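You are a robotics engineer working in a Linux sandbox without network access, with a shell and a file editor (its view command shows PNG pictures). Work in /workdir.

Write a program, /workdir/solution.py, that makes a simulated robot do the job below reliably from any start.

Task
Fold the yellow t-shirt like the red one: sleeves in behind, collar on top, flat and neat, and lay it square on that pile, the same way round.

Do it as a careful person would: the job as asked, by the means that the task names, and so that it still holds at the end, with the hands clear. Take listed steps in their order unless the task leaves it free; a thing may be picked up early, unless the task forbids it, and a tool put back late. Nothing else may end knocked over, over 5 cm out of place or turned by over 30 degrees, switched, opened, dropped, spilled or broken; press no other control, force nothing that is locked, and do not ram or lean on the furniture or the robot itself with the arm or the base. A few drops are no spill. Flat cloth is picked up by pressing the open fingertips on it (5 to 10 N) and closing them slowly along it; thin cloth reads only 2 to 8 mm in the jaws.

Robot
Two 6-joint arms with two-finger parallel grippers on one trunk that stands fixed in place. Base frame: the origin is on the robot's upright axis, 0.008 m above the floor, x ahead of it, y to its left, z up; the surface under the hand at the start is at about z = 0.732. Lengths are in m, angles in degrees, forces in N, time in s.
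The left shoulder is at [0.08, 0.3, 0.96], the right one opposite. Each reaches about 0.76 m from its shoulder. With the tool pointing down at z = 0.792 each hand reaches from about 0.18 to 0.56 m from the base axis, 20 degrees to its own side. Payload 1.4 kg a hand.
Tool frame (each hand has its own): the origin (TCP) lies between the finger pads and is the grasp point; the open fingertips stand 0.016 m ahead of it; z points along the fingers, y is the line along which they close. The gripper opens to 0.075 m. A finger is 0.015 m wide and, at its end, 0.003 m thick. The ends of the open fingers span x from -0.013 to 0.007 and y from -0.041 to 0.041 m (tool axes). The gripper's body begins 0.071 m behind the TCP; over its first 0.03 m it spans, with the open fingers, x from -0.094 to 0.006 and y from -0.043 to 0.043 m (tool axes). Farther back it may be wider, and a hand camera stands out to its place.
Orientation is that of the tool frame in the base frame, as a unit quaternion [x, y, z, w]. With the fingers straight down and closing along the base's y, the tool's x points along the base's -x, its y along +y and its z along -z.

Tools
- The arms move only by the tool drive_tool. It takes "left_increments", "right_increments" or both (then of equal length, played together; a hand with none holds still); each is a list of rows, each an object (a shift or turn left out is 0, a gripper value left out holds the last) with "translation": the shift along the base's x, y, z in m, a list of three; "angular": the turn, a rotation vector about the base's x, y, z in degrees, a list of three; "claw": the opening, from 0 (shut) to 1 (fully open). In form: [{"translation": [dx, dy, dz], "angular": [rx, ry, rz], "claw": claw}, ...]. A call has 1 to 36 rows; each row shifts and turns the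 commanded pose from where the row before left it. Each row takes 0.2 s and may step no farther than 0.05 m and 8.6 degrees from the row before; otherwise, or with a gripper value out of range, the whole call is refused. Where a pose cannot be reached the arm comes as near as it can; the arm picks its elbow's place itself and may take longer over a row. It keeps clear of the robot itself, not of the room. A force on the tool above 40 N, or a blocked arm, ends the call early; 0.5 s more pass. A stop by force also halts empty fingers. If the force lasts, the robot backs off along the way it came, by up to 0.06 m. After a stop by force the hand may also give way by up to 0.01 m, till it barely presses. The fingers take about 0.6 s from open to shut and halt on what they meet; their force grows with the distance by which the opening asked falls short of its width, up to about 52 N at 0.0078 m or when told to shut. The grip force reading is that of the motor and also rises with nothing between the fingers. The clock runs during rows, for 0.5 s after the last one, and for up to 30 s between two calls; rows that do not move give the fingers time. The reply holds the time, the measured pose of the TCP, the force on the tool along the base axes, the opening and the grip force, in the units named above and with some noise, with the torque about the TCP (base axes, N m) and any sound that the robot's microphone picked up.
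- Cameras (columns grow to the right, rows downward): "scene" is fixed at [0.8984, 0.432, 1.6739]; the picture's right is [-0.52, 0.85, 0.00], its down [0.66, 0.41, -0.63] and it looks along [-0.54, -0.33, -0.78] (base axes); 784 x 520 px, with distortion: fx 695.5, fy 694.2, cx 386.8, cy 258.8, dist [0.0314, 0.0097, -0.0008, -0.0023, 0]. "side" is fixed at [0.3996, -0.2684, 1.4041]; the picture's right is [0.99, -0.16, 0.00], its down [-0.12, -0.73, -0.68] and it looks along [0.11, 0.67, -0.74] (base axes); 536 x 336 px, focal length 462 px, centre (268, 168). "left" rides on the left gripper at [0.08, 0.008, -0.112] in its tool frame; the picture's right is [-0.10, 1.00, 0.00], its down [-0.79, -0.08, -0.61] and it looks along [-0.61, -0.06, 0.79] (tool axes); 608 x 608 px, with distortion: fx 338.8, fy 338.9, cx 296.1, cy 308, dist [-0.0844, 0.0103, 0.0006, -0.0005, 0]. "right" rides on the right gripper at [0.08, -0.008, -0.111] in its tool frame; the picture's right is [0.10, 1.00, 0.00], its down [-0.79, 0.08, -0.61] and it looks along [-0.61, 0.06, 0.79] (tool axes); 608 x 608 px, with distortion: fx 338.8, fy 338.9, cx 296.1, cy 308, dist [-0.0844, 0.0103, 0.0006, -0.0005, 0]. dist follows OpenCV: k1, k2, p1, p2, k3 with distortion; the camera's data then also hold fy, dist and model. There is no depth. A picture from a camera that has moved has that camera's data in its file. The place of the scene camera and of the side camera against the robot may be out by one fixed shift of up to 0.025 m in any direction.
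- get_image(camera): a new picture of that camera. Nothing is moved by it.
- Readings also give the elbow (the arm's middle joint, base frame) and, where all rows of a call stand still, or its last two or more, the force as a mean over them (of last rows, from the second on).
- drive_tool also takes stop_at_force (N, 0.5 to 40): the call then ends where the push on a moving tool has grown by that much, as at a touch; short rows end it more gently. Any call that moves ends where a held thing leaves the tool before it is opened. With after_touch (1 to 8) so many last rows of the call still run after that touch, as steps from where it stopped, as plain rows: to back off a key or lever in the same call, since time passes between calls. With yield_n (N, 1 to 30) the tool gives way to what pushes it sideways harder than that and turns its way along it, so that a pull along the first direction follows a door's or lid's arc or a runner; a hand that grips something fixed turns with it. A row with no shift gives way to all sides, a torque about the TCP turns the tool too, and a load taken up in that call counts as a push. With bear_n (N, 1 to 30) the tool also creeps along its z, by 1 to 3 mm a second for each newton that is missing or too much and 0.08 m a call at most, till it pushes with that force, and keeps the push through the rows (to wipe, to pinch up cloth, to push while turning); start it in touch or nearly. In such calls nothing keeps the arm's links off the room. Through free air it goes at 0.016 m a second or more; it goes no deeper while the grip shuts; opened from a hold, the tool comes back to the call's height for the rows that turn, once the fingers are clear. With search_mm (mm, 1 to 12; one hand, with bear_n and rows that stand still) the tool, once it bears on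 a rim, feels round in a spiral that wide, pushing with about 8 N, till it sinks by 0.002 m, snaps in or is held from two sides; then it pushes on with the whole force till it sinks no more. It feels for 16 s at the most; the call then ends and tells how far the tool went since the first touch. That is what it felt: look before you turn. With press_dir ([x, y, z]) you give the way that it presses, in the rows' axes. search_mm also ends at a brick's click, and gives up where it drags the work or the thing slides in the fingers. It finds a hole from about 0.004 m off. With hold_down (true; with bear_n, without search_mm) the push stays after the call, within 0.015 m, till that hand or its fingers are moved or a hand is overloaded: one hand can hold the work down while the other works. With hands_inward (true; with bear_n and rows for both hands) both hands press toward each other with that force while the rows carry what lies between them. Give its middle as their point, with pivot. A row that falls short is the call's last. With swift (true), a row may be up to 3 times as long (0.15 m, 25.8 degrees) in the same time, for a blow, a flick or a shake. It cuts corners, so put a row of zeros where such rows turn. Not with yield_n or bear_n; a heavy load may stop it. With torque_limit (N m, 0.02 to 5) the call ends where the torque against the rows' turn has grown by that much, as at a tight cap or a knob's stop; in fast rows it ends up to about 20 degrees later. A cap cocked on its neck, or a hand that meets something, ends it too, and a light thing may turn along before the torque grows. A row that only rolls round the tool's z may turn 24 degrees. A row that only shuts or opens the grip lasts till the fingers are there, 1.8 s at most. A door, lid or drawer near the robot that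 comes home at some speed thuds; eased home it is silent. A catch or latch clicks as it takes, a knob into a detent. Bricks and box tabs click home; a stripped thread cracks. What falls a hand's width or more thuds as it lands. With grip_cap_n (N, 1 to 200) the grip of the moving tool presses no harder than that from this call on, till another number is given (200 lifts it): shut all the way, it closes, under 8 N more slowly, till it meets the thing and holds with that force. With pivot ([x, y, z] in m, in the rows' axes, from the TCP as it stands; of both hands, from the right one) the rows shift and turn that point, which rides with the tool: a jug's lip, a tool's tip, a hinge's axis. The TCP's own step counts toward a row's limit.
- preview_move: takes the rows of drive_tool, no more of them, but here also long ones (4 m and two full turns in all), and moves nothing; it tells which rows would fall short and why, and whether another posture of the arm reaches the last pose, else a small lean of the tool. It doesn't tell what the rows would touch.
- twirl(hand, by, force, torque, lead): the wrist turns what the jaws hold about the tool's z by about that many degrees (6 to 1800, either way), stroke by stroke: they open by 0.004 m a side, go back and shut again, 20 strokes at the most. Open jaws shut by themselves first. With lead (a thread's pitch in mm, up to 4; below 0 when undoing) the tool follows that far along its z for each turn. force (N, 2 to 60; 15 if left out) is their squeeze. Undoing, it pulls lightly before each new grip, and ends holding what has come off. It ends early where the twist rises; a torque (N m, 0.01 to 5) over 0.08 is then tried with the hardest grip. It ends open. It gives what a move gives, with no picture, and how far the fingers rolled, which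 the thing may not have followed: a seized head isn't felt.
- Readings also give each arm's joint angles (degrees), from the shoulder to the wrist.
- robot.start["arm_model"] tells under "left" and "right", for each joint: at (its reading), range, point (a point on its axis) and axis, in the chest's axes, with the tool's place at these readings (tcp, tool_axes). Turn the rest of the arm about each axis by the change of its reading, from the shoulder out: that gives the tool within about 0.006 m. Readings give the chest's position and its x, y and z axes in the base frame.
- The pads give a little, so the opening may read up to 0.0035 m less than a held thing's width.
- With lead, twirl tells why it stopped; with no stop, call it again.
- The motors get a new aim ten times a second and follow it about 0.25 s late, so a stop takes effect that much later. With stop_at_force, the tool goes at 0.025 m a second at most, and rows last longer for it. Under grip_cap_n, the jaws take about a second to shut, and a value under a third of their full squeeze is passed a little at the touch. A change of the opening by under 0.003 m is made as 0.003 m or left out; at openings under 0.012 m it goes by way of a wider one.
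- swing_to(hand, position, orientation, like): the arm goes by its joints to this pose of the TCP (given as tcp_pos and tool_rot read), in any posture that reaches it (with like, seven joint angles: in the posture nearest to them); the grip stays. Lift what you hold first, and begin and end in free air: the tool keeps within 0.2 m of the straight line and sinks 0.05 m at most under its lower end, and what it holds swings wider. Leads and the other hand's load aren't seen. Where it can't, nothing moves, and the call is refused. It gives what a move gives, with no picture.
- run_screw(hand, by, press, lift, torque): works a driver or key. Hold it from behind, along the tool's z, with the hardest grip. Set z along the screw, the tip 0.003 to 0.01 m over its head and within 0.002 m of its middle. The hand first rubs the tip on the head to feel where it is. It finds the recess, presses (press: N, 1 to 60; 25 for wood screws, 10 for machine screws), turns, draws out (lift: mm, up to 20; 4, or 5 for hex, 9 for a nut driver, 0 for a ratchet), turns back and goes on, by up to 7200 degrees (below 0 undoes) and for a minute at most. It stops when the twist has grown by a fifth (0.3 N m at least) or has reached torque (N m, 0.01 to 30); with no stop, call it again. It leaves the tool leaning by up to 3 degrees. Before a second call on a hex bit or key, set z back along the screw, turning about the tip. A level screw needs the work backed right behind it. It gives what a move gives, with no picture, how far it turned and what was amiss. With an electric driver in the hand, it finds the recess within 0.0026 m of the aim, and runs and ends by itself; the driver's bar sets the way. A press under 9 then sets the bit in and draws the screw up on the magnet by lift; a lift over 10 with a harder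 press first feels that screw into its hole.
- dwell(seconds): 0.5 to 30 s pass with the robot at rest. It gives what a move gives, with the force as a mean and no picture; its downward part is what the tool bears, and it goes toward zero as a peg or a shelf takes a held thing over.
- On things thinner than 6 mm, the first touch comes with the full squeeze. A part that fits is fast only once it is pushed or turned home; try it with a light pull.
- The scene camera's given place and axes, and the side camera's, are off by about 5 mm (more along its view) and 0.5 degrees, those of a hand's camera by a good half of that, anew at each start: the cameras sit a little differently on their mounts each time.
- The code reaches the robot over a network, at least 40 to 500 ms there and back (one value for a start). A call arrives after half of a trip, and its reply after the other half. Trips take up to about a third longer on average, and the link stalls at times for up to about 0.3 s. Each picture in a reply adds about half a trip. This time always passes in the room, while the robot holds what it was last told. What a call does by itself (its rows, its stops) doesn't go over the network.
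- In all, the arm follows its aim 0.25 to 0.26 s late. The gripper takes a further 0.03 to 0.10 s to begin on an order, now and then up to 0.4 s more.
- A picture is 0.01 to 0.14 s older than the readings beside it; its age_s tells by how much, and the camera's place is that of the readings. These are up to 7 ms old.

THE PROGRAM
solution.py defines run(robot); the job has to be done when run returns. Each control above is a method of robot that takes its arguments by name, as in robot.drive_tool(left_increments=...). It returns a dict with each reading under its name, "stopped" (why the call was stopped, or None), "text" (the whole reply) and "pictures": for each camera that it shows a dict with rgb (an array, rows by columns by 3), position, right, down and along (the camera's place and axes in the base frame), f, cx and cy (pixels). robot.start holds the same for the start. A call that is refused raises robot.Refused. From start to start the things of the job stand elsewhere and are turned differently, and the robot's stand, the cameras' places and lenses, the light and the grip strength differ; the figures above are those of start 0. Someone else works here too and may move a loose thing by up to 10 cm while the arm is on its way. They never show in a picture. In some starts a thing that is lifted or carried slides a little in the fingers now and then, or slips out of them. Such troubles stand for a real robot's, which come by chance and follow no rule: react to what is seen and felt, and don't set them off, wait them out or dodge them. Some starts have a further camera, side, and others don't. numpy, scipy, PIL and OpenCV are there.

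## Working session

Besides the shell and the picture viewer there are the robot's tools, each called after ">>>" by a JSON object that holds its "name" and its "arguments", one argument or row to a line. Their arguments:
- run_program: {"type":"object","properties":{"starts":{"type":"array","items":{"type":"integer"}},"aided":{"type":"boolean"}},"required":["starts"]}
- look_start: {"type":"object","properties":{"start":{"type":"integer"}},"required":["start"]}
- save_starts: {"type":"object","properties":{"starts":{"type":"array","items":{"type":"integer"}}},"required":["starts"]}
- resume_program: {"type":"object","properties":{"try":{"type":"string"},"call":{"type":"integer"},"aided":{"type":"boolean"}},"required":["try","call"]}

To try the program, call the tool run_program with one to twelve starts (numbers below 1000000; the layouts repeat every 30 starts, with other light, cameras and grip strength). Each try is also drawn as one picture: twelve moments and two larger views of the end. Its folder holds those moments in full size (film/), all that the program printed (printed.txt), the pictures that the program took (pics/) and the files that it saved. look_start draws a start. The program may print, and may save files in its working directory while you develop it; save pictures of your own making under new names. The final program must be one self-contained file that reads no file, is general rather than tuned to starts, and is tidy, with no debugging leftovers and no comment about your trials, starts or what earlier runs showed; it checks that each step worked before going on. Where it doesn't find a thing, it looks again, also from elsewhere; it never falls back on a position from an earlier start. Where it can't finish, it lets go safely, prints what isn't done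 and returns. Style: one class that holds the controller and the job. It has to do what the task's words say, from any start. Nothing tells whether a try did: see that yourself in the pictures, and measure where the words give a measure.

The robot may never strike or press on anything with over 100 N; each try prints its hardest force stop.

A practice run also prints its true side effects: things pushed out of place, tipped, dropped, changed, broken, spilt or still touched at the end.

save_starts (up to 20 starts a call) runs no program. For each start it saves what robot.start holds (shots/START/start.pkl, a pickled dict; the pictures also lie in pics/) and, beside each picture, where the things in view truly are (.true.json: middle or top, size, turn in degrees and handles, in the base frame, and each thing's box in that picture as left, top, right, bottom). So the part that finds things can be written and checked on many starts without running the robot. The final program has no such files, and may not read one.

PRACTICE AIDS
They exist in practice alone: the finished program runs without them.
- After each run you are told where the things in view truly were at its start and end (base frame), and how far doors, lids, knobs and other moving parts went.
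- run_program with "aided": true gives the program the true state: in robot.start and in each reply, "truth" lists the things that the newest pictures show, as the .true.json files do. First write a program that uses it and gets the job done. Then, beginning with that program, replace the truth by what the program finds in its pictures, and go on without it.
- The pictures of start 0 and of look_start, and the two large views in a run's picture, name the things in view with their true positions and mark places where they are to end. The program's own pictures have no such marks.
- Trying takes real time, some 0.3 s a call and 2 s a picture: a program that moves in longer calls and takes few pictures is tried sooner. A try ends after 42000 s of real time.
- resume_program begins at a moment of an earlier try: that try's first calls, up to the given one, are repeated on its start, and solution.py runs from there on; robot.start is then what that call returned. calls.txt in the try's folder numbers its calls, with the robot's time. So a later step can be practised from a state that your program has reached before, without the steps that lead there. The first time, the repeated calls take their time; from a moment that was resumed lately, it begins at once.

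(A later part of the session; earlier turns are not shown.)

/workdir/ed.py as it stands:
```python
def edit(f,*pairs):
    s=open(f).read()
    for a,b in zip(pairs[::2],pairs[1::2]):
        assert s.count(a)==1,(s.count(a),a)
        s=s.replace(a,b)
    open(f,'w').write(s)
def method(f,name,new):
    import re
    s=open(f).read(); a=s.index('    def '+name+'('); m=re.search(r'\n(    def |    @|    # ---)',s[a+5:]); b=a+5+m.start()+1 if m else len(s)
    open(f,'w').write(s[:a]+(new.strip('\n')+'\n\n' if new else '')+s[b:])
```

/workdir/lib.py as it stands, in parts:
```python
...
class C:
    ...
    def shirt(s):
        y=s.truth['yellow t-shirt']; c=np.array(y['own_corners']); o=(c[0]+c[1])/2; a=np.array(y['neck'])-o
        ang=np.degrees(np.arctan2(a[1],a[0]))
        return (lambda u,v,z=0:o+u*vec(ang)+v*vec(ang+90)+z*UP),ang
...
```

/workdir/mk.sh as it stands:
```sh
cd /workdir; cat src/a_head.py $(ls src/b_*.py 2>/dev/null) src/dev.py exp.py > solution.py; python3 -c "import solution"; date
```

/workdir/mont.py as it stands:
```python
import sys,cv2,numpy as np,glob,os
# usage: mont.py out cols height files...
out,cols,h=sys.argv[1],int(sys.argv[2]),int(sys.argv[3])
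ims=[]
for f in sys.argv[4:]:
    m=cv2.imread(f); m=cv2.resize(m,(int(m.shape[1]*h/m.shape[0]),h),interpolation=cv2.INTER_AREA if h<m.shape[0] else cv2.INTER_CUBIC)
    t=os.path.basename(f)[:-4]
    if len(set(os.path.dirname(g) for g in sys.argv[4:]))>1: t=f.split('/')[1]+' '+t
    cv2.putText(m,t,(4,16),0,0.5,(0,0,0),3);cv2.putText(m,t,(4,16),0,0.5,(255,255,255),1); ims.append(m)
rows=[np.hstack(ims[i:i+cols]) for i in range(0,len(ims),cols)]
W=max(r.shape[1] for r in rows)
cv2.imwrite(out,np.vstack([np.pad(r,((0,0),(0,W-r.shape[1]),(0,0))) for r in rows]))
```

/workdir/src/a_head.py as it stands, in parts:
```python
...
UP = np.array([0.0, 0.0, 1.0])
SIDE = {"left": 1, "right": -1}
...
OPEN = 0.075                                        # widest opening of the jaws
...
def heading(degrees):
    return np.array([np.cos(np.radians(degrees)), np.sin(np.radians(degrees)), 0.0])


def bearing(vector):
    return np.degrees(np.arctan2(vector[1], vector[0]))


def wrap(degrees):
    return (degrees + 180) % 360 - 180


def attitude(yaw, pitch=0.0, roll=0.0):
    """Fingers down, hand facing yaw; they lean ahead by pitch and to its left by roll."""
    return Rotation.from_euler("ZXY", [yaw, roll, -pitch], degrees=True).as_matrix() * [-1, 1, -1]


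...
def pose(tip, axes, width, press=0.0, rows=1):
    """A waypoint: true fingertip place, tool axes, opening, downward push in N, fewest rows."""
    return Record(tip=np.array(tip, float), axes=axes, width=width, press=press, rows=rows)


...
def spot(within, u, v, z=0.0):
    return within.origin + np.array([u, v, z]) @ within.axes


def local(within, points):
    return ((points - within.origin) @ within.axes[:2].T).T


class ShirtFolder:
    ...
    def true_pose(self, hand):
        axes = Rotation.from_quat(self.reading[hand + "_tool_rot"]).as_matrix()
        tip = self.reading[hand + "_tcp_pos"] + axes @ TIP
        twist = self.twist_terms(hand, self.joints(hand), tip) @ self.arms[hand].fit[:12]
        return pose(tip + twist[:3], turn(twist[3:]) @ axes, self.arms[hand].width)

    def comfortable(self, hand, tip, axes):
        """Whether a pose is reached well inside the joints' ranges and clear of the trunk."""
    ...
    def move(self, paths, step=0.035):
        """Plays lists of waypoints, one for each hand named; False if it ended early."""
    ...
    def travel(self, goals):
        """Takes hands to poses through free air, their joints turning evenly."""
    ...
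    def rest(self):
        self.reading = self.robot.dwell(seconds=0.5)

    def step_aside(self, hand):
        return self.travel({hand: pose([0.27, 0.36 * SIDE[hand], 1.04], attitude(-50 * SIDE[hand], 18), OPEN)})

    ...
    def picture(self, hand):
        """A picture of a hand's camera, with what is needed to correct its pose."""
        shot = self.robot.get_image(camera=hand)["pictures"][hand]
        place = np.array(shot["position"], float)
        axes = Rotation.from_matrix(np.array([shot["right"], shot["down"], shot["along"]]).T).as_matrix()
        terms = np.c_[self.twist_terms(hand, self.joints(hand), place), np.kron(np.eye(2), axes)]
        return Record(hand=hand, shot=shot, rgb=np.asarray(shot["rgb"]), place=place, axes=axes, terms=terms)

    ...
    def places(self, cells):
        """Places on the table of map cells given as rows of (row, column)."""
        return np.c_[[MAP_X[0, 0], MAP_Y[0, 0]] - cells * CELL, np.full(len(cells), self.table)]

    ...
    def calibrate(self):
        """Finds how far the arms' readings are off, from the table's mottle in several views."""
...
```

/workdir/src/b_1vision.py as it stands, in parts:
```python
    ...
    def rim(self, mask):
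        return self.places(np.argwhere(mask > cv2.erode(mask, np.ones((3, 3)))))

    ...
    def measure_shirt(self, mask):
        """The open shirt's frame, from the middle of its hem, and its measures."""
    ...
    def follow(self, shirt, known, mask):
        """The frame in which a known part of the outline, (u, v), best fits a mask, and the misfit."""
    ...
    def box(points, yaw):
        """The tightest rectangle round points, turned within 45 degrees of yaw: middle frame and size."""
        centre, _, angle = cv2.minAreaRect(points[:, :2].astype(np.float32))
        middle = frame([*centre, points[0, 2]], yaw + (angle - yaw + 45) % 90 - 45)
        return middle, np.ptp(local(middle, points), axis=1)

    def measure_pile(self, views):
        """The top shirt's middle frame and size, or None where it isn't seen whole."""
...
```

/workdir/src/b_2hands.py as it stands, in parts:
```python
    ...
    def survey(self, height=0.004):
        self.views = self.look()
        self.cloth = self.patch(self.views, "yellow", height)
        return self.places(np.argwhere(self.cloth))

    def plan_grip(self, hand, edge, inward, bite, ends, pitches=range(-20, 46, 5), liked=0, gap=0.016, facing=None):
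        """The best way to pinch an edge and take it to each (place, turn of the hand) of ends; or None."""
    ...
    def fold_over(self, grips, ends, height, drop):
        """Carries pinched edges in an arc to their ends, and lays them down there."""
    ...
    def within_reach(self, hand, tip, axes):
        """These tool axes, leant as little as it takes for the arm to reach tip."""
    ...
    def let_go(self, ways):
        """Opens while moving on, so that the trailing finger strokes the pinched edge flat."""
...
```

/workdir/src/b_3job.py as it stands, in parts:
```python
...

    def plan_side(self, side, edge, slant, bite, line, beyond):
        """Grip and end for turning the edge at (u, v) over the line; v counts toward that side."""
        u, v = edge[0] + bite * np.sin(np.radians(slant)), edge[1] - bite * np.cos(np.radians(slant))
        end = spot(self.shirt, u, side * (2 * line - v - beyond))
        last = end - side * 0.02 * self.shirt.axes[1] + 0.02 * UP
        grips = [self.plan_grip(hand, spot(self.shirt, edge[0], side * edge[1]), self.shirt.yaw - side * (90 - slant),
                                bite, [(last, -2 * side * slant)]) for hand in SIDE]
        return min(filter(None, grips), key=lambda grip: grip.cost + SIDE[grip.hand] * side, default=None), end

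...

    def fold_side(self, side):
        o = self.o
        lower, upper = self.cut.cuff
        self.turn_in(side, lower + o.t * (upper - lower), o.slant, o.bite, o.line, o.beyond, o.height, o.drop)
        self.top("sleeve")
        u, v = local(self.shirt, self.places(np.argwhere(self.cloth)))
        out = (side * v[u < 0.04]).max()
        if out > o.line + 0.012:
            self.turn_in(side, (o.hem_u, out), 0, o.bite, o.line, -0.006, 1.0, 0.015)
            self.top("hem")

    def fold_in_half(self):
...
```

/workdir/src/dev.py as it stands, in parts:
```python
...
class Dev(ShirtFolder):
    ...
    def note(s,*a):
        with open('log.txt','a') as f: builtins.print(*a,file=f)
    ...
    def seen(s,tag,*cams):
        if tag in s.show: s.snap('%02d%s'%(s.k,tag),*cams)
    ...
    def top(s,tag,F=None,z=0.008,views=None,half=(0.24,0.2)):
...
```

View /workdir/pics/m.png

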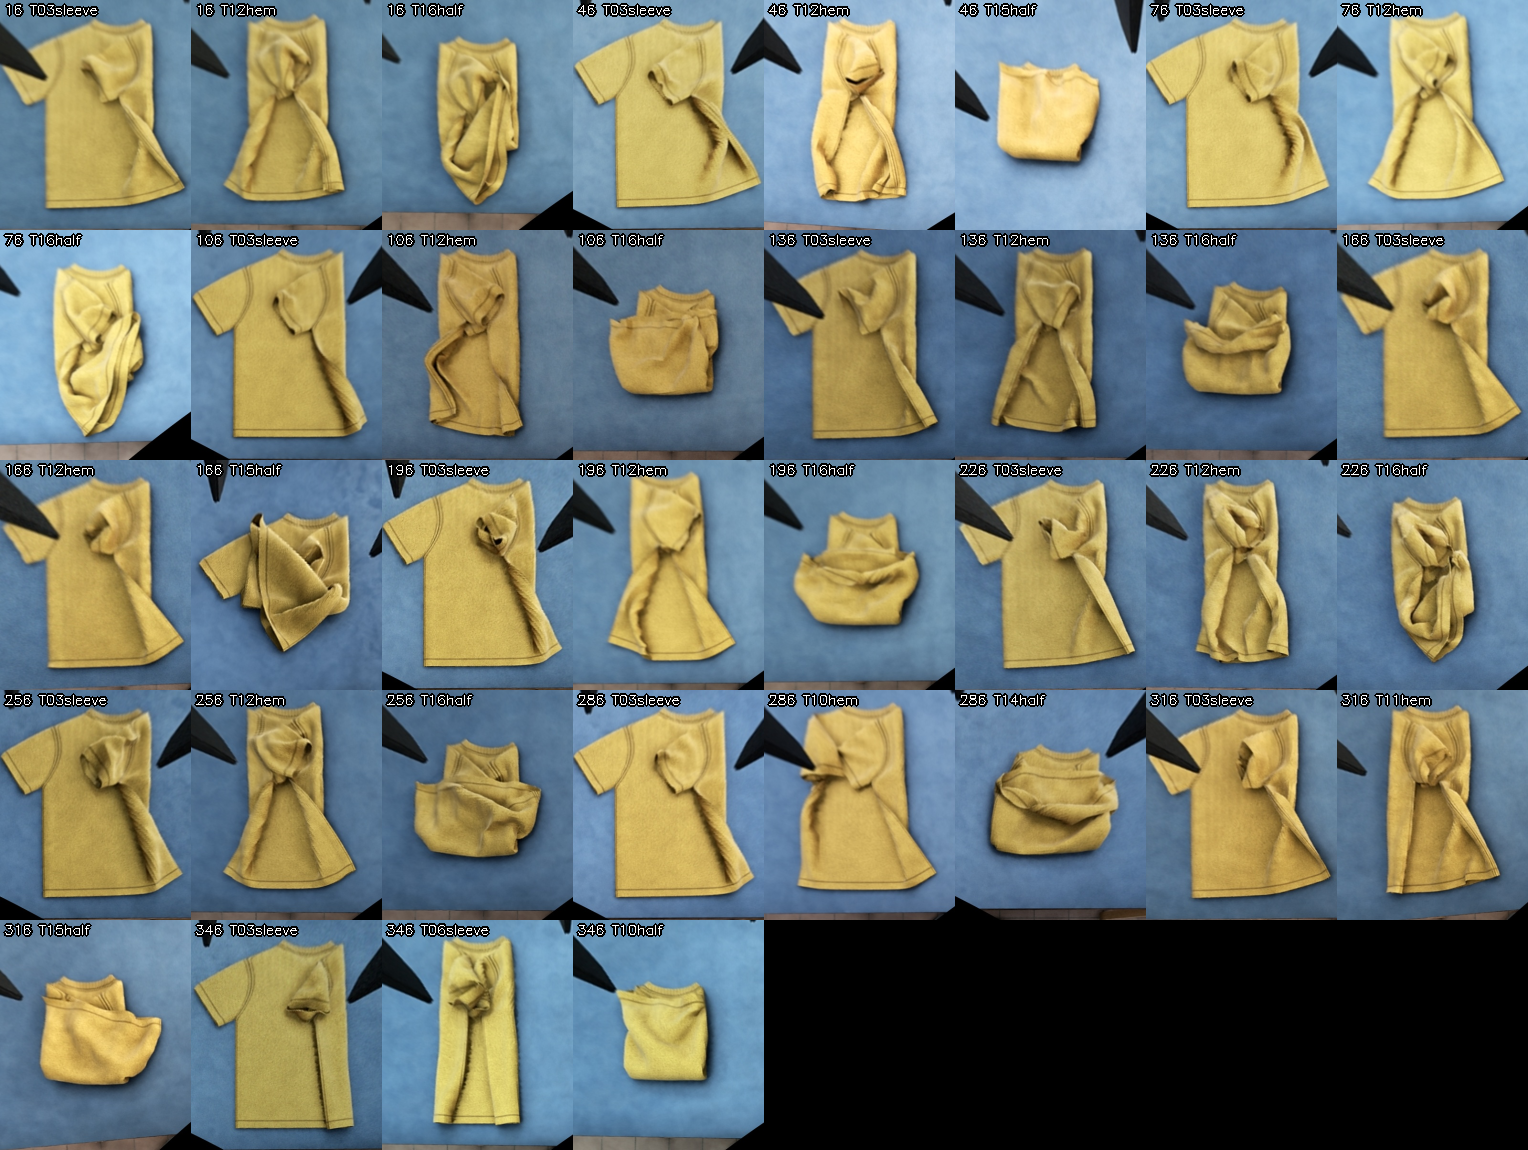

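```bash
cd /workdir && ls runs/011_start346 | tr '\n' ' '; grep -E "^(plan|TOP|HALF)|FAIL" runs/011_start346/log.txt | cut -c1-180; cd runs/011_start346; python3 ../../mont.py ../../pics/m.png 4 370 00shut_right.jpg 01over_left.jpg 01over_right.jpg T03* *over_right.jpg T06* T10* *drag_scene.jpg 08over_left.jpg
```

```text
00shut_right.jpg 01over_left.jpg 01over_right.jpg 03shut_left.jpg 04over_left.jpg 04over_right.jpg 06shut_left.jpg 06shut_right.jpg 07drag_scene.jpg 08over_left.jpg 08over_right.jpg T03sleeve.jpg T06sleeve.jpg T10half.jpg calls.txt film film.png log.txt pics printed.txt solution.py plan ('right', [[-15.0, 20.0, 0.0], [9.0, 20.0, 0.0]])
TOP sleeve top 0.038 0.78 [[0.0, -0.038], [0.004, 0.15], [0.307, 0.23], [0.248, 0.011], [0.385, 0.001]]
plan ('left', [[8.0, 25.0, 0.0], [-16.0, 25.0, 0.0]])
TOP sleeve top 0.050 0.51 [[0.0, -0.037], [0.007, 0.061], [0.253, 0.01], [0.25, 0.008], [0.385, 0.001]]
plan [[[-113.0, 25.0, 0.0], [-73.0, 25.0, 0.0]], [[107.0, 25.0, 0.0], [67.0, 25.0, 0.0]]] 0.13642410188374726
TOP half top 0.050 0.28 [[0.243, -0.048], [0.241, 0.06], [0.153, 0.008], [0.141, 0.005], [0.272, -0.007]]
HALF drag 0.13642410188374726 got 0.12110097023636518 [0.2002 0.1814]
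```

View /workdir/pics/m.png

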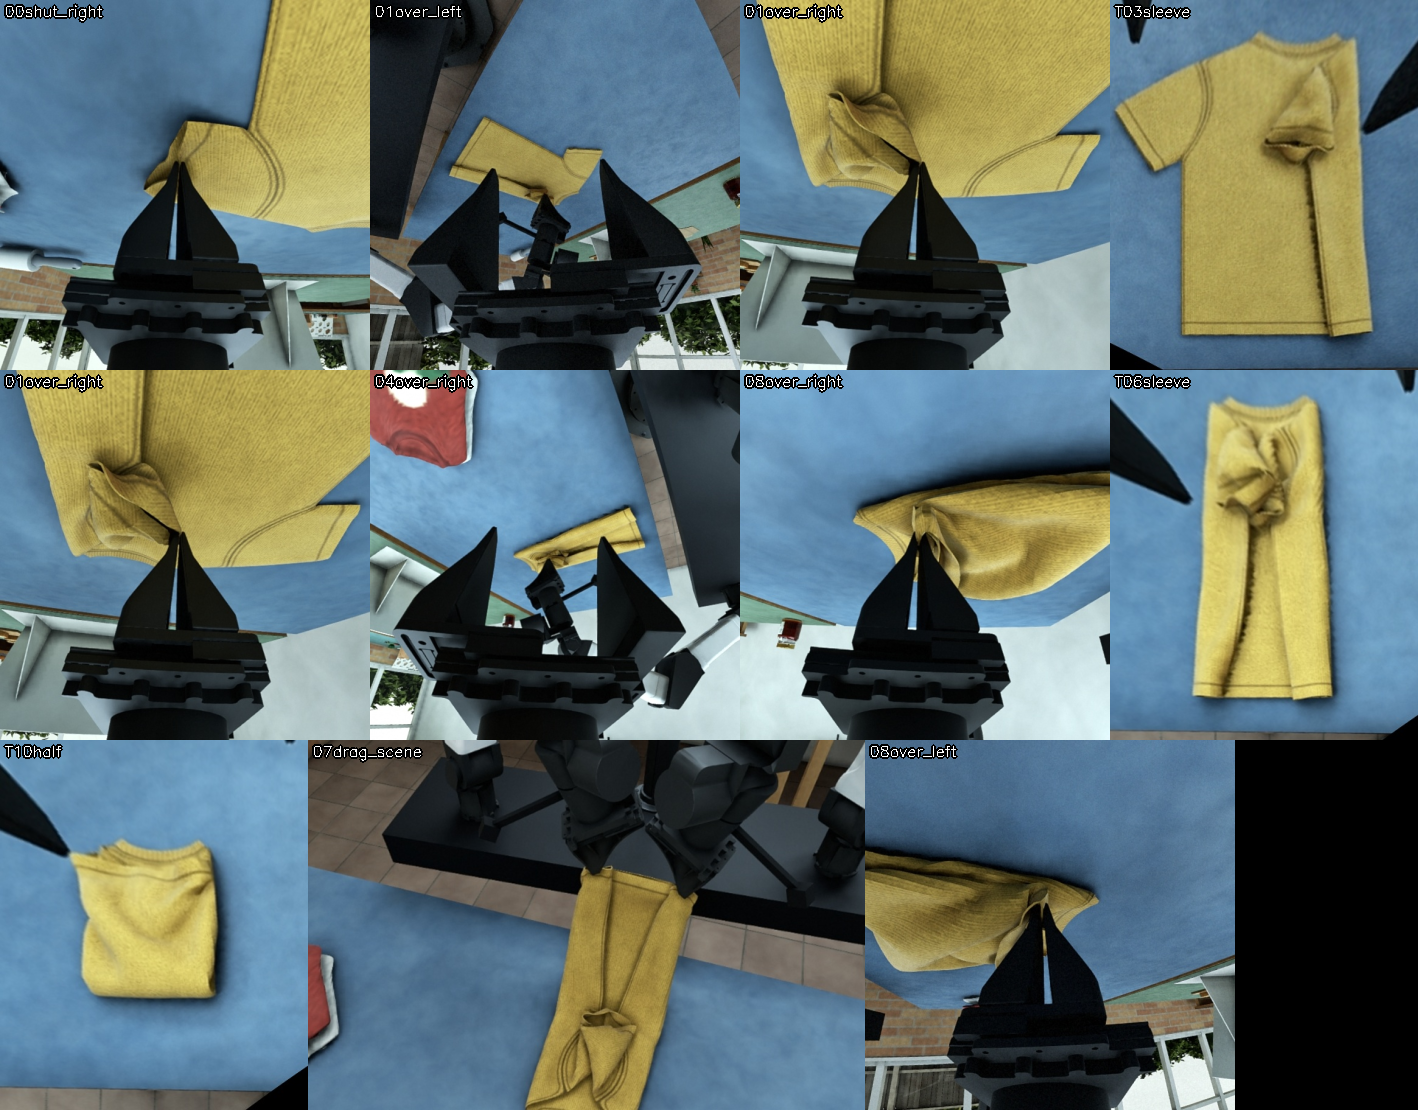

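```bash
cd /workdir && for n in 16 46 76 106 136 166 196 226 256 286 316 346; do echo -n "$n: "; grep -A1 "^pinch" runs/011_start$n/log.txt | grep -oE "err \[[^]]*\]|w [0-9.]+" | head -6 | sed -n '1,2p;5,6p'| tr '\n' ' '; grep "TOP sleeve" runs/011_start$n/log.txt | cut -d' ' -f4 | tr '\n' ' '; grep -E "^cal|^true" runs/011_start$n/log.txt | cut -d' ' -f3 | cut -c1-6 | tr '\n' ' '; echo; done; python3 - <<'E'
import cv2,glob,numpy as np
ims=[]
for n in (16,46,76,106,136,166,196,226,256,286,316,346):
    d=f'runs/011_start{n}/'
    a=cv2.imread(d+'T03sleeve.jpg')[20:280,130:390];b=cv2.imread(d+'00shut_right.jpg')[150:320,210:380];c=cv2.imread(d+'01over_right.jpg')[80:380,90:390]
    m=np.hstack([cv2.resize(x,(256,256),interpolation=cv2.INTER_CUBIC) for x in(b,c,a)]);cv2.putText(m,str(n),(4,16),0,.6,(255,255,255),2);ims.append(m)
cv2.imwrite('pics/m.png',np.vstack([np.hstack(ims[i:i+2]) for i in range(0,12,2)]))
E
```

```text
16: err [-0.3 -2.7 -4.3] w 0.0015 err [-3.4 -1.1 -2.9] w 0.0015 0.032 0.044 0.7414 0.7398 
46: err [ 1.3 -1.3 -5.3] w 0.0026 err [ 5.4  1.2 -7.8] w 0.0015 0.031 0.048 0.7362 0.7348 
76: err [-0.6 -3.6 -5.3] w 0.0018 err [-5.6  0.5 -6.4] w 0.0018 0.029 0.039 0.7412 0.7398 
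106: err [-0.4 -3.1 -7. ] w 0.0017 err [ 4.4  2.7 -8. ] w 0.001 0.030 0.034 0.7334 0.7328 
136: err [-1.3 -3.1 -8.3] w 0.0014 err [-4.1  0.1 -5.2] w 0.001 0.035 0.039 0.7474 0.7468 
166: err [ 0.1 -2.9 -4.7] w 0.002 err [-3.5 -0.2 -4.3] w 0.0 0.041 0.041 0.7328 0.7318 
196: err [-1.1 -3.4 -6.4] w 0.0011 err [-3.3 -0.9 -8.2] w 0.0027 0.047 0.030 0.7434 0.7428 
226: err [-0.7 -3.1 -6.7] w 0.0019 err [-4.4 -0.9 -5.4] w 0.0019 0.038 0.057 0.7396 0.7388 
256: err [-1.  -2.8 -7.3] w 0.0015 err [ 4.5  2.9 -9.2] w 0.0015 0.034 0.036 0.7385 0.7378 
286: err [ 1.  -0.9 -5.2] w 0.0019 err [-4.  -1.6 -3.9] w 0.0013 0.027 0.042 0.7311 0.7308 
316: err [-5.3 -4.5 -6.5] w 0.0009 err [ -6.4 -12.   -9.5] w 0.0307 0.036 0.043 0.7425 0.7418 
346: err [-1.4 -5.4 -4.7] w 0.0014 err [ 2.4 -0.1 -4.4] w 0.0027 0.038 0.050 0.7468 0.7458 
```

View /workdir/pics/m.png

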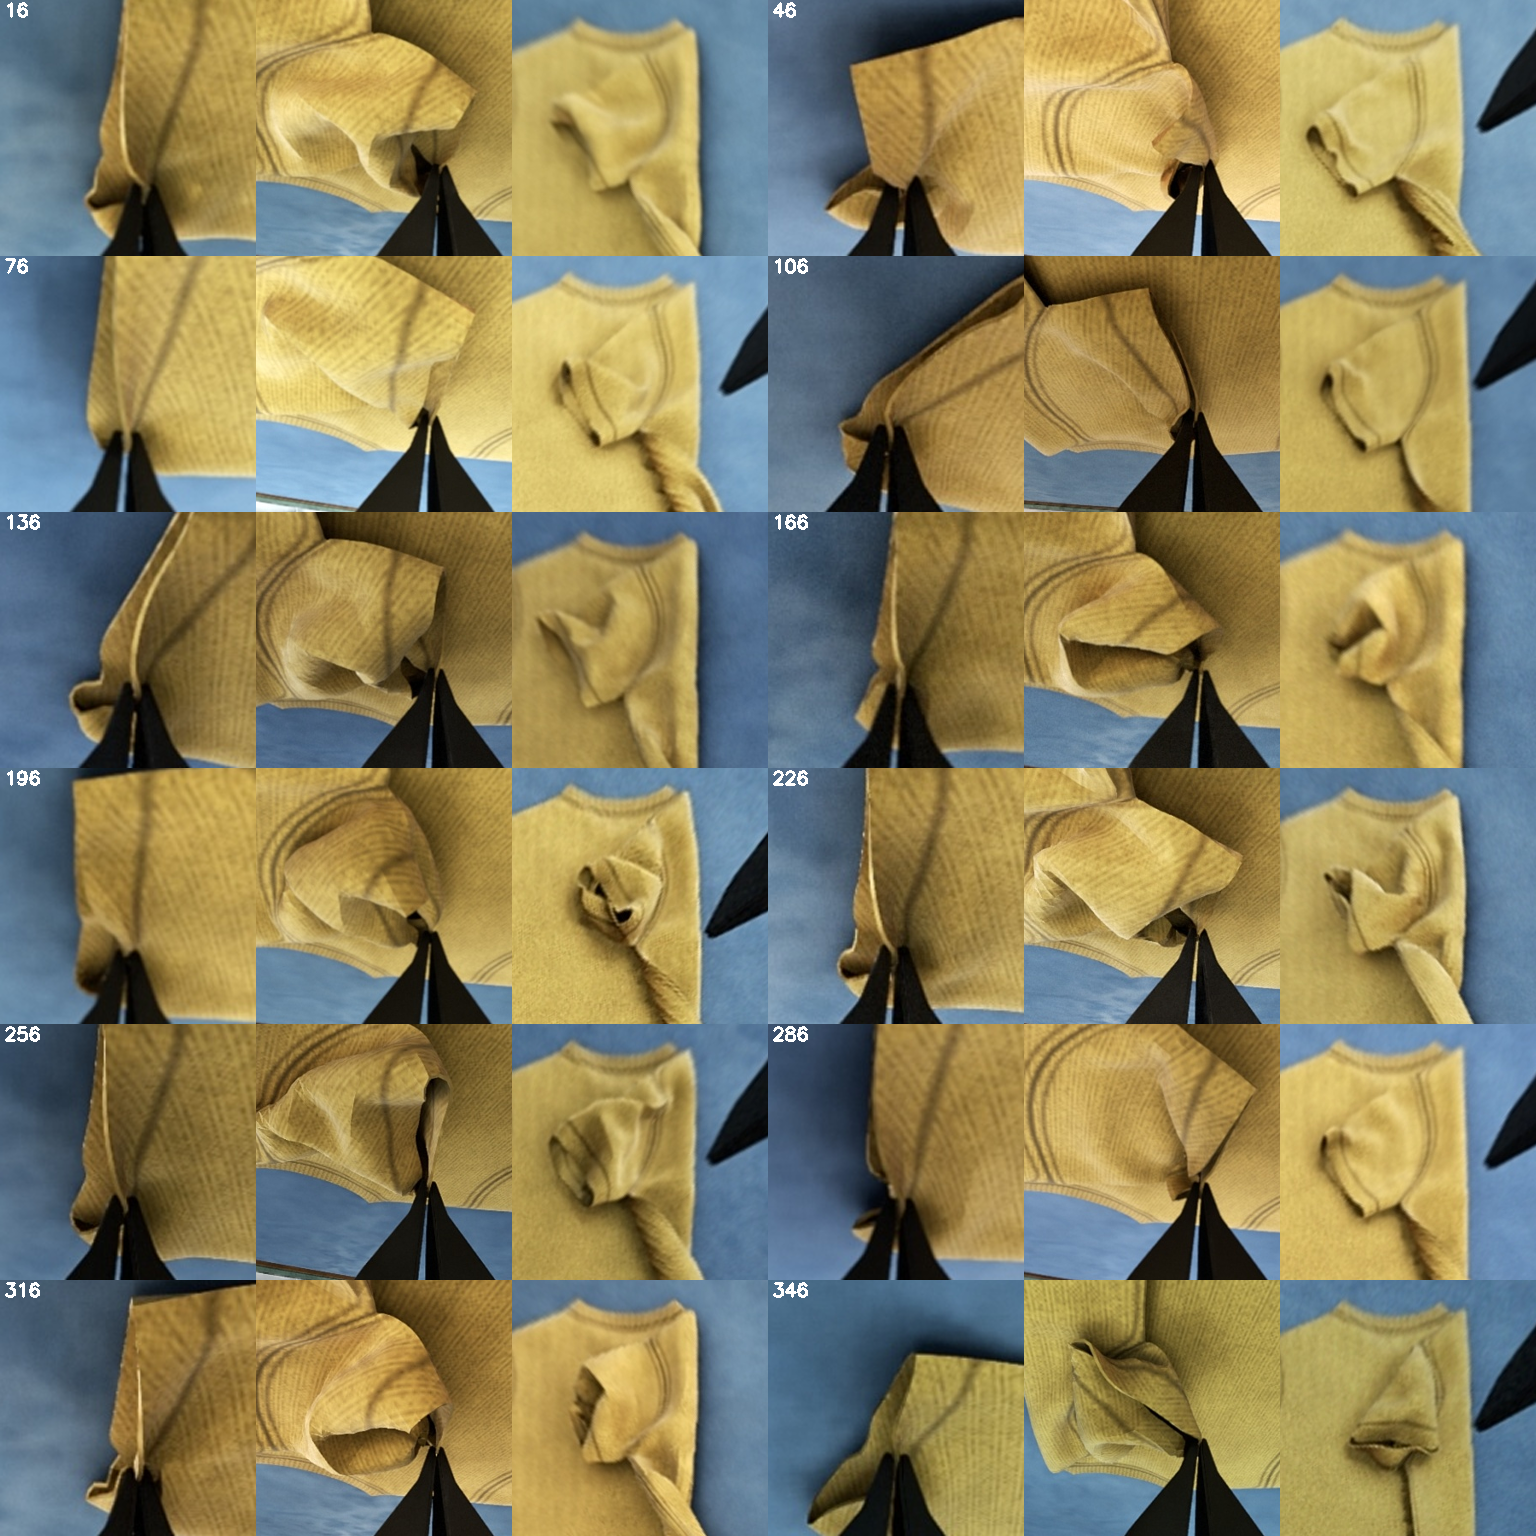

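```bash
cd /workdir && python3 - <<'E'
from ed import *
edit('src/a_head.py',"0.36 * SIDE[hand], 1.04], attitude(-50 * SIDE[hand], 18)","0.35 * SIDE[hand], 1.01], attitude(-45 * SIDE[hand], 18)")
method('src/b_2hands.py','pinch','''
    def pinch(self, grips, roll=0):
        """One finger stands on the cloth while the other sweeps its edge up against it."""
        wide, shut = {}, {}
        for grip in grips:
            yaw, pitch, _ = grip.attitudes[0]
            grip.attitudes[0, 2] = roll * np.sign(heading(yaw + 90) @ grip.inward)
            axes = attitude(*grip.attitudes[0])
            shut[grip.hand] = grip.inner + (0.009 * abs(axes[2, 0]) + 0.003 * abs(axes[2, 1]) + self.o.dz) * UP
            across = axes[:, 1] * np.sign(axes[:, 1] @ grip.inward) * [-1, -1, 1]
            wide[grip.hand] = pose(shut[grip.hand] + grip.width / 2 * across, axes, grip.width)
        for hand in SIDE.keys() - wide.keys():
            self.step_aside(hand)
        above = [{hand: pose(at.tip + z * UP, self.within_reach(hand, at.tip + z * UP, at.axes), at.width, rows=3)
                  for hand, at in wide.items()} for z in (0.07, 0.032)]
        if not (self.travel(above[0]) and self.move({hand: [at] for hand, at in above[1].items()})):
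            return False
        self.seen("hover", *wide)
        paths = {}
        for hand, at in wide.items():
            off = (above[1][hand].tip - self.true_pose(hand).tip) * [1, 1, 0]
            low = shut[hand] + off
            paths[hand] = [pose(at.tip + off + 0.008 * UP, at.axes, at.width, rows=2),
                           pose(at.tip + off, at.axes, at.width, self.o.press, rows=3),
                           pose(low, at.axes, 0, self.o.press, rows=6), pose(low, at.axes, 0, rows=3),
                           pose(low + 0.018 * UP, at.axes, 0, rows=2)]
        if "down" in self.show:
            self.move({hand: path[:2] for hand, path in paths.items()})
            paths = {hand: path[2:] for hand, path in paths.items()}
            self.seen("down", *wide)
        done = self.move(paths)
        self.seen("shut", *wide)
        return done
''')
method('src/b_3job.py','plan_side','')
method('src/b_3job.py','turn_in','''
    def turn_in(self, side, edge, home, slant, bite, line, spare, height, drop):
        """Turns the edge now at (u, v), which lies at home in the open shirt, over a line; v counts outward."""
        u, v = home[0] + bite * np.sin(np.radians(slant)), home[1] - bite * np.cos(np.radians(slant))
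        end = spot(self.shirt, u, side * (2 * line - v + spare))
        last = end - side * 0.02 * self.shirt.axes[1] + 0.02 * UP
        grips = [self.plan_grip(hand, spot(self.shirt, edge[0], side * edge[1]), self.shirt.yaw - side * (90 - slant),
                                bite, [(last, -2 * side * slant)]) for hand in SIDE]
        grip = min(filter(None, grips), key=lambda grip: grip.cost - 6 * SIDE[grip.hand] * side, default=None)
        self.note("plan", grip and (grip.hand, grip.attitudes.round().tolist()), edge, home)
        if grip is None:
            return
        known = local(self.shirt, self.rim(self.cloth))
        if self.pinch([grip]):
            self.fold_over([grip], [end], height * (v - line), drop)
        self.survey()
        self.shirt, misfit = self.follow(self.shirt, known[:, side * known[1] < line - 0.03], self.cloth)
        self.note("follow", self.shirt.origin, self.shirt.yaw, misfit)

    def outmost(self, side, along):
        """The outline's corner (u, v) that lies farthest out on a side, u counting by along."""
        u, v = local(self.shirt, self.rim(self.cloth))
        best = np.argmax(side * v + along * u)
        return np.array([u[best], side * v[best]])
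''')
method('src/b_3job.py','fold_side','''
    def fold_side(self, side):
        o = self.o
        lower, upper = self.cut.cuff
        if o.hem_u:
            self.turn_in(side, self.outmost(side, -1) + [o.hem_u, 0], (o.hem_u, self.cut.half), 0, o.bite, o.hline, 0.012, 0.9, 0.012)
            self.top("hem")
        along = (1 - o.t) * (lower - upper)
        self.turn_in(side, self.outmost(side, 0.3) + along, upper + along, o.slant, o.sbite, o.line, 0.022, o.height, o.drop)
        self.top("sleeve")
''')
open('src/b_3job.py','a').write('''    def find_pile(self):
        views = []
        for swing in (-25, 25):
            yaw = bearing(self.pile.origin - self.arms["right"].point[0]) + swing
            for x in np.arange(0.0, 0.3, 0.02):
                tip = self.pile.origin + (x - 0.14) * heading(yaw) + 0.25 * UP
                axes = attitude(yaw, np.interp(x, [0, 0.14], [8, -10]))
                if self.comfortable("right", tip, axes):
                    break
            else:
                continue
            self.travel({"right": pose(tip, axes, OPEN)})
            self.rest()
            views.append(self.picture("right"))
        return views

    def carry(self):
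        o = self.o
        packet, size = self.box(self.places(np.argwhere(self.cloth)), self.shirt.yaw)
        u, v = local(packet, self.rim(self.cloth))
        middle = v[np.abs(u) < 0.04]
        width = np.ptp(middle)
        pile = self.pile
        spin = wrap(pile.yaw - packet.yaw)
        end = spot(pile, 0.003, width / 2 - o.cbite, 0.055)
        grip = self.plan_grip("right", spot(packet, 0, middle.min()), packet.yaw + 90, o.cbite, [(end, spin)], gap=0.014)
        self.note("plan", grip and grip.attitudes.round().tolist(), size, width)
        if not self.pinch([grip], o.groll):
            return
        yaw, pitch, _ = grip.attitudes[0]
        hang = width - o.cbite
        path = [(grip.inner + 0.06 * UP + 0.015 * packet.axes[1], attitude(yaw, pitch, 10)),
                (grip.inner + hang * UP + 0.03 * packet.axes[1], attitude(yaw, pitch)),
                (grip.inner + (hang + 0.07) * UP - 0.05 * packet.axes[1], attitude(yaw, pitch))]
        go = lambda path, w=0: self.move({"right": [pose(tip, self.within_reach("right", tip, axes), w) for tip, axes in path]}, step=0.028)
        go(path)
        self.seen("hang", "scene", "left")
        path = [(spot(pile, 0, -0.02, hang + 0.07), attitude(yaw + spin, pitch)),
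                (spot(pile, 0, -width / 2 - 0.025, hang + 0.06), attitude(yaw + spin, pitch)),
                (spot(pile, 0, -width / 2 - 0.02, hang + 0.035), attitude(yaw + spin, pitch))]
        for far, high, lean in ((-0.13, 0.85, 0.4), (-0.08, 0.55, 0.8), (-0.035, 0.25, 1), (0, 0, 1)):
            path.append((end + far * pile.axes[1] + high * (hang - 0.02) * UP, attitude(yaw + spin, pitch, -o.eroll * lean)))
        go(path)
        self.seen("laid", "scene", "right")
        self.let_go({"right": pile.axes[1]})
        self.move({"right": [pose(self.arms["right"].goal.tip + 0.05 * UP, self.arms["right"].goal.axes, 0.03)]})

''')
E
cat > exp.py <<'E'
BASE=dict(dz=0,press=0.5,sweep=0.035,t=0.88,slant=0,bite=0.015,sbite=0.017,line=0.085,hline=0.082,height=0.92,drop=0.02,hem_u=0.03,
          inset=0.022,hslant=20,hbite=0.018,short=0.015,hheight=0.13,drag=1,cbite=0.035,groll=0,eroll=35)
V=[{},dict(hem_u=0.015,cbite=0.022),dict(hem_u=0.06,cbite=0.05),dict(hem_u=0.1,groll=20),dict(slant=-15,t=1,sbite=0.022,groll=20,cbite=0.05),dict(slant=15,t=0.1,hem_u=0),
   dict(hline=0.074,eroll=0),dict(press=2,groll=35,hslant=40),dict(press=0,dz=0.001,hslant=0,cbite=0.025,eroll=0),dict(bite=0.010,sbite=0.012,hbite=0.013,hem_u=0.045),dict(drop=0.035,hem_u=0.045,sweep=0.025,groll=10),dict(t=0.95,height=0.75,hem_u=0.045,inset=0.03,cbite=0.045)]
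def run(robot):
    c=Dev(robot); c.o=Record(**{**BASE,**V[c.n//30%12]}); c.show=('shut','over','hang','laid')+('down',)*(c.n<60)
    c.pile=c.measure_pile(c.calibrate()); pv=c.find_pile(); c.pile=c.measure_pile(pv); r=c.truth['folded red t-shirt']
    c.note('PILE',local(c.pile,np.array(r['centre'])),c.pile.yaw-r['yaw']-90,c.pile.size,'true table',r['centre'][2]-0.0312)
    c.survey(); c.shirt,c.cut=c.measure_shirt(c.cloth)
    for side in(-1,1): c.fold_side(side)
    c.fold_in_half(); c.carry()
    c.top('end',c.pile,0.05,c.find_pile(),(0.18,0.15))
E
sh mk.sh
```

```text
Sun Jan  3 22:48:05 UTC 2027
```

>>> {"name": "run_program", "arguments": {
  "starts": [16,46,76,106,136,166,196,226,256,286,316,346],
  "aided": true
}}

```text
start 16: the program ran to its end; ended at 217 s after 150 calls; force stops 0; side effects: none; picture: runs/012_start16/film.png
truly, at the start (base frame, m): yellow t-shirt middle [0.454, -0.002, 0.743], its own corners (two of the hem, then the upper outer ends) [[0.24, -0.14, 0.743], [0.259, 0.161, 0.743], [0.569, 0.222, 0.744], [0.541, -0.238, 0.744]], the middle of its top edge [0.634, -0.013, 0.743], 100% lying open; folded red t-shirt middle [0.462, -0.487, 0.771], turned -56.0 degrees; folded white t-shirt middle [0.461, -0.486, 0.751], turned -58.0 degrees
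truly, at the end (base frame, m): yellow t-shirt middle [0.449, -0.507, 0.799], its own corners (two of the hem, then the upper outer ends) [[0.482, -0.381, 0.798], [0.526, -0.486, 0.788], [0.374, -0.413, 0.78], [0.418, -0.535, 0.787]], the middle of its top edge [0.495, -0.461, 0.783], 26% lying open; folded red t-shirt middle [0.462, -0.487, 0.771], turned -56.0 degrees; folded white t-shirt middle [0.461, -0.486, 0.751], turned -58.0 degrees

start 46: the program ran to its end; ended at 199 s after 150 calls; force stops 0; side effects: none; picture: runs/012_start46/film.png
truly, at the start (base frame, m): yellow t-shirt middle [0.454, -0.002, 0.738], its own corners (two of the hem, then the upper outer ends) [[0.24, -0.14, 0.738], [0.259, 0.161, 0.738], [0.569, 0.222, 0.739], [0.541, -0.238, 0.739]], the middle of its top edge [0.634, -0.013, 0.737], 100% lying open; folded red t-shirt middle [0.462, -0.487, 0.766], turned -56.0 degrees; folded white t-shirt middle [0.461, -0.486, 0.746], turned -58.0 degrees
truly, at the end (base frame, m): yellow t-shirt middle [0.461, -0.512, 0.791], its own corners (two of the hem, then the upper outer ends) [[0.463, -0.397, 0.778], [0.557, -0.517, 0.783], [0.337, -0.44, 0.758], [0.448, -0.546, 0.78]], the middle of its top edge [0.556, -0.499, 0.778], 28% lying open; folded red t-shirt middle [0.462, -0.487, 0.766], turned -56.0 degrees; folded white t-shirt middle [0.461, -0.486, 0.746], turned -58.0 degrees

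start 76: the program ran to its end; ended at 209 s after 138 calls; force stops 0; side effects: none; picture: runs/012_start76/film.png
truly, at the start (base frame, m): yellow t-shirt middle [0.454, -0.002, 0.743], its own corners (two of the hem, then the upper outer ends) [[0.24, -0.14, 0.743], [0.259, 0.161, 0.744], [0.569, 0.222, 0.744], [0.541, -0.238, 0.744]], the middle of its top edge [0.634, -0.013, 0.743], 100% lying open; folded red t-shirt middle [0.462, -0.487, 0.771], turned -56.0 degrees; folded white t-shirt middle [0.461, -0.486, 0.751], turned -58.0 degrees
truly, at the end (base frame, m): yellow t-shirt middle [0.422, -0.454, 0.781], its own corners (two of the hem, then the upper outer ends) [[0.466, -0.366, 0.78], [0.49, -0.451, 0.785], [0.54, -0.601, 0.743], [0.426, -0.454, 0.8]], the middle of its top edge [0.487, -0.393, 0.783], 36% lying open; folded red t-shirt middle [0.462, -0.487, 0.771], turned -56.0 degrees; folded white t-shirt middle [0.461, -0.486, 0.751], turned -58.0 degrees

start 106: the program ran to its end; ended at 214 s after 138 calls; force stops 0; side effects: none; picture: runs/012_start106/film.png
truly, at the start (base frame, m): yellow t-shirt middle [0.454, -0.002, 0.735], its own corners (two of the hem, then the upper outer ends) [[0.24, -0.14, 0.735], [0.259, 0.161, 0.736], [0.569, 0.222, 0.736], [0.541, -0.238, 0.736]], the middle of its top edge [0.634, -0.013, 0.735], 100% lying open; folded red t-shirt middle [0.462, -0.487, 0.764], turned -56.0 degrees; folded white t-shirt middle [0.461, -0.486, 0.743], turned -58.0 degrees
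truly, at the end (base frame, m): yellow t-shirt middle [0.469, -0.518, 0.775], its own corners (two of the hem, then the upper outer ends) [[0.385, -0.332, 0.737], [0.458, -0.453, 0.775], [0.465, -0.581, 0.734], [0.513, -0.526, 0.778]], the middle of its top edge [0.533, -0.639, 0.749], 36% lying open; folded red t-shirt middle [0.462, -0.487, 0.764], turned -56.0 degrees; folded white t-shirt middle [0.461, -0.486, 0.743], turned -58.0 degrees

start 136: the program ran to its end; ended at 246 s after 137 calls; force stops 0; side effects: none; picture: runs/012_start136/film.png
truly, at the start (base frame, m): yellow t-shirt middle [0.454, -0.002, 0.749], its own corners (two of the hem, then the upper outer ends) [[0.24, -0.14, 0.749], [0.259, 0.161, 0.75], [0.569, 0.222, 0.75], [0.541, -0.238, 0.75]], the middle of its top edge [0.634, -0.013, 0.749], 100% lying open; folded red t-shirt middle [0.462, -0.487, 0.778], turned -56.0 degrees; folded white t-shirt middle [0.461, -0.486, 0.757], turned -58.0 degrees
truly, at the end (base frame, m): yellow t-shirt middle [0.462, -0.488, 0.8], its own corners (two of the hem, then the upper outer ends) [[0.482, -0.382, 0.797], [0.562, -0.475, 0.792], [0.491, -0.412, 0.789], [0.497, -0.529, 0.803]], the middle of its top edge [0.542, -0.433, 0.791], 29% lying open; folded red t-shirt middle [0.462, -0.487, 0.778], turned -56.0 degrees; folded white t-shirt middle [0.461, -0.486, 0.757], turned -58.0 degrees

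start 166: the program ran to its end; ended at 184 s after 111 calls; force stops 0; side effects: none; picture: runs/012_start166/film.png
truly, at the start (base frame, m): yellow t-shirt middle [0.454, -0.002, 0.735], its own corners (two of the hem, then the upper outer ends) [[0.24, -0.14, 0.734], [0.259, 0.161, 0.735], [0.569, 0.222, 0.735], [0.541, -0.238, 0.735]], the middle of its top edge [0.634, -0.013, 0.734], 100% lying open; folded red t-shirt middle [0.462, -0.487, 0.763], turned -56.0 degrees; folded white t-shirt middle [0.461, -0.486, 0.742], turned -58.0 degrees
truly, at the end (base frame, m): yellow t-shirt middle [0.467, -0.504, 0.793], its own corners (two of the hem, then the upper outer ends) [[0.482, -0.382, 0.789], [0.589, -0.497, 0.772], [0.424, -0.442, 0.777], [0.484, -0.507, 0.788]], the middle of its top edge [0.481, -0.461, 0.776], 25% lying open; folded red t-shirt middle [0.462, -0.487, 0.763], turned -56.0 degrees; folded white t-shirt middle [0.461, -0.486, 0.742], turned -58.0 degrees

start 196: the program ran to its end; ended at 186 s after 137 calls; force stops 0; side effects: none; picture: runs/012_start196/film.png
truly, at the start (base frame, m): yellow t-shirt middle [0.454, -0.002, 0.746], its own corners (two of the hem, then the upper outer ends) [[0.24, -0.14, 0.745], [0.259, 0.161, 0.746], [0.569, 0.222, 0.746], [0.541, -0.238, 0.746]], the middle of its top edge [0.634, -0.013, 0.745], 100% lying open; folded red t-shirt middle [0.462, -0.487, 0.774], turned -56.0 degrees; folded white t-shirt middle [0.461, -0.486, 0.753], turned -58.0 degrees
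truly, at the end (base frame, m): yellow t-shirt middle [0.466, -0.488, 0.798], its own corners (two of the hem, then the upper outer ends) [[0.495, -0.389, 0.79], [0.542, -0.468, 0.79], [0.478, -0.406, 0.785], [0.504, -0.527, 0.81]], the middle of its top edge [0.552, -0.435, 0.783], 28% lying open; folded red t-shirt middle [0.462, -0.487, 0.774], turned -56.0 degrees; folded white t-shirt middle [0.461, -0.486, 0.753], turned -58.0 degrees

start 226: the program ran to its end; ended at 243 s after 138 calls; force stops 0; side effects: none; picture: runs/012_start226/film.png
truly, at the start (base frame, m): yellow t-shirt middle [0.454, -0.002, 0.742], its own corners (two of the hem, then the upper outer ends) [[0.24, -0.14, 0.741], [0.259, 0.161, 0.742], [0.569, 0.222, 0.743], [0.541, -0.238, 0.743]], the middle of its top edge [0.634, -0.013, 0.741], 100% lying open; folded red t-shirt middle [0.462, -0.487, 0.77], turned -56.0 degrees; folded white t-shirt middle [0.461, -0.486, 0.749], turned -58.0 degrees
truly, at the end (base frame, m): yellow t-shirt middle [0.445, -0.492, 0.785], its own corners (two of the hem, then the upper outer ends) [[0.441, -0.335, 0.75], [0.46, -0.41, 0.782], [0.503, -0.565, 0.765], [0.523, -0.519, 0.8]], the middle of its top edge [0.501, -0.6, 0.774], 31% lying open; folded red t-shirt middle [0.462, -0.487, 0.77], turned -56.0 degrees; folded white t-shirt middle [0.461, -0.486, 0.749], turned -58.0 degrees

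start 256: the program ran to its end; ended at 204 s after 132 calls; force stops 0; side effects: none; picture: runs/012_start256/film.png
truly, at the start (base frame, m): yellow t-shirt middle [0.454, -0.002, 0.74], its own corners (two of the hem, then the upper outer ends) [[0.24, -0.14, 0.74], [0.259, 0.161, 0.741], [0.569, 0.222, 0.741], [0.541, -0.238, 0.741]], the middle of its top edge [0.634, -0.013, 0.74], 100% lying open; folded red t-shirt middle [0.462, -0.487, 0.769], turned -56.0 degrees; folded white t-shirt middle [0.461, -0.486, 0.748], turned -58.0 degrees
truly, at the end (base frame, m): yellow t-shirt middle [0.478, -0.502, 0.798], its own corners (two of the hem, then the upper outer ends) [[0.422, -0.597, 0.797], [0.451, -0.5, 0.78], [0.552, -0.43, 0.777], [0.478, -0.449, 0.78]], the middle of its top edge [0.477, -0.573, 0.812], 28% lying open; folded red t-shirt middle [0.462, -0.487, 0.769], turned -56.0 degrees; folded white t-shirt middle [0.461, -0.486, 0.748], turned -58.0 degrees

start 286: the program ran to its end; ended at 250 s after 137 calls; force stops 0; side effects: none; picture: runs/012_start286/film.png
truly, at the start (base frame, m): yellow t-shirt middle [0.454, -0.002, 0.734], its own corners (two of the hem, then the upper outer ends) [[0.24, -0.14, 0.733], [0.259, 0.161, 0.734], [0.569, 0.222, 0.734], [0.541, -0.238, 0.734]], the middle of its top edge [0.634, -0.013, 0.733], 100% lying open; folded red t-shirt middle [0.462, -0.487, 0.762], turned -56.0 degrees; folded white t-shirt middle [0.461, -0.486, 0.741], turned -58.0 degrees
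truly, at the end (base frame, m): yellow t-shirt middle [0.425, -0.337, 0.765], its own corners (two of the hem, then the upper outer ends) [[0.354, -0.416, 0.738], [0.442, -0.33, 0.733], [0.463, -0.374, 0.758], [0.37, -0.265, 0.732]], the middle of its top edge [0.465, -0.276, 0.733], 20% lying open; folded red t-shirt middle [0.462, -0.487, 0.762], turned -56.0 degrees; folded white t-shirt middle [0.461, -0.486, 0.741], turned -58.0 degrees

start 316: the program ran to its end; ended at 187 s after 137 calls; force stops 0; side effects: none; picture: runs/012_start316/film.png
truly, at the start (base frame, m): yellow t-shirt middle [0.454, -0.002, 0.745], its own corners (two of the hem, then the upper outer ends) [[0.24, -0.14, 0.744], [0.259, 0.161, 0.745], [0.569, 0.222, 0.745], [0.541, -0.238, 0.745]], the middle of its top edge [0.634, -0.013, 0.744], 100% lying open; folded red t-shirt middle [0.462, -0.487, 0.773], turned -56.0 degrees; folded white t-shirt middle [0.461, -0.486, 0.752], turned -58.0 degrees
truly, at the end (base frame, m): yellow t-shirt middle [0.465, -0.485, 0.799], its own corners (two of the hem, then the upper outer ends) [[0.476, -0.385, 0.786], [0.555, -0.454, 0.79], [0.5, -0.486, 0.792], [0.5, -0.526, 0.804]], the middle of its top edge [0.546, -0.431, 0.798], 27% lying open; folded red t-shirt middle [0.462, -0.487, 0.773], turned -56.0 degrees; folded white t-shirt middle [0.461, -0.486, 0.752], turned -58.0 degrees

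start 346: the program ran to its end; ended at 242 s after 138 calls; force stops 0; side effects: none; picture: runs/012_start346/film.png
truly, at the start (base frame, m): yellow t-shirt middle [0.454, -0.002, 0.749], its own corners (two of the hem, then the upper outer ends) [[0.24, -0.14, 0.749], [0.259, 0.161, 0.749], [0.569, 0.222, 0.75], [0.541, -0.238, 0.75]], the middle of its top edge [0.634, -0.013, 0.748], 100% lying open; folded red t-shirt middle [0.462, -0.487, 0.777], turned -56.0 degrees; folded white t-shirt middle [0.461, -0.486, 0.757], turned -58.0 degrees
truly, at the end (base frame, m): yellow t-shirt middle [0.421, -0.447, 0.784], its own corners (two of the hem, then the upper outer ends) [[0.437, -0.338, 0.754], [0.511, -0.454, 0.79], [0.553, -0.583, 0.748], [0.41, -0.445, 0.796]], the middle of its top edge [0.492, -0.389, 0.809], 39% lying open; folded red t-shirt middle [0.462, -0.487, 0.777], turned -56.0 degrees; folded white t-shirt middle [0.461, -0.486, 0.757], turned -58.0 degrees
```

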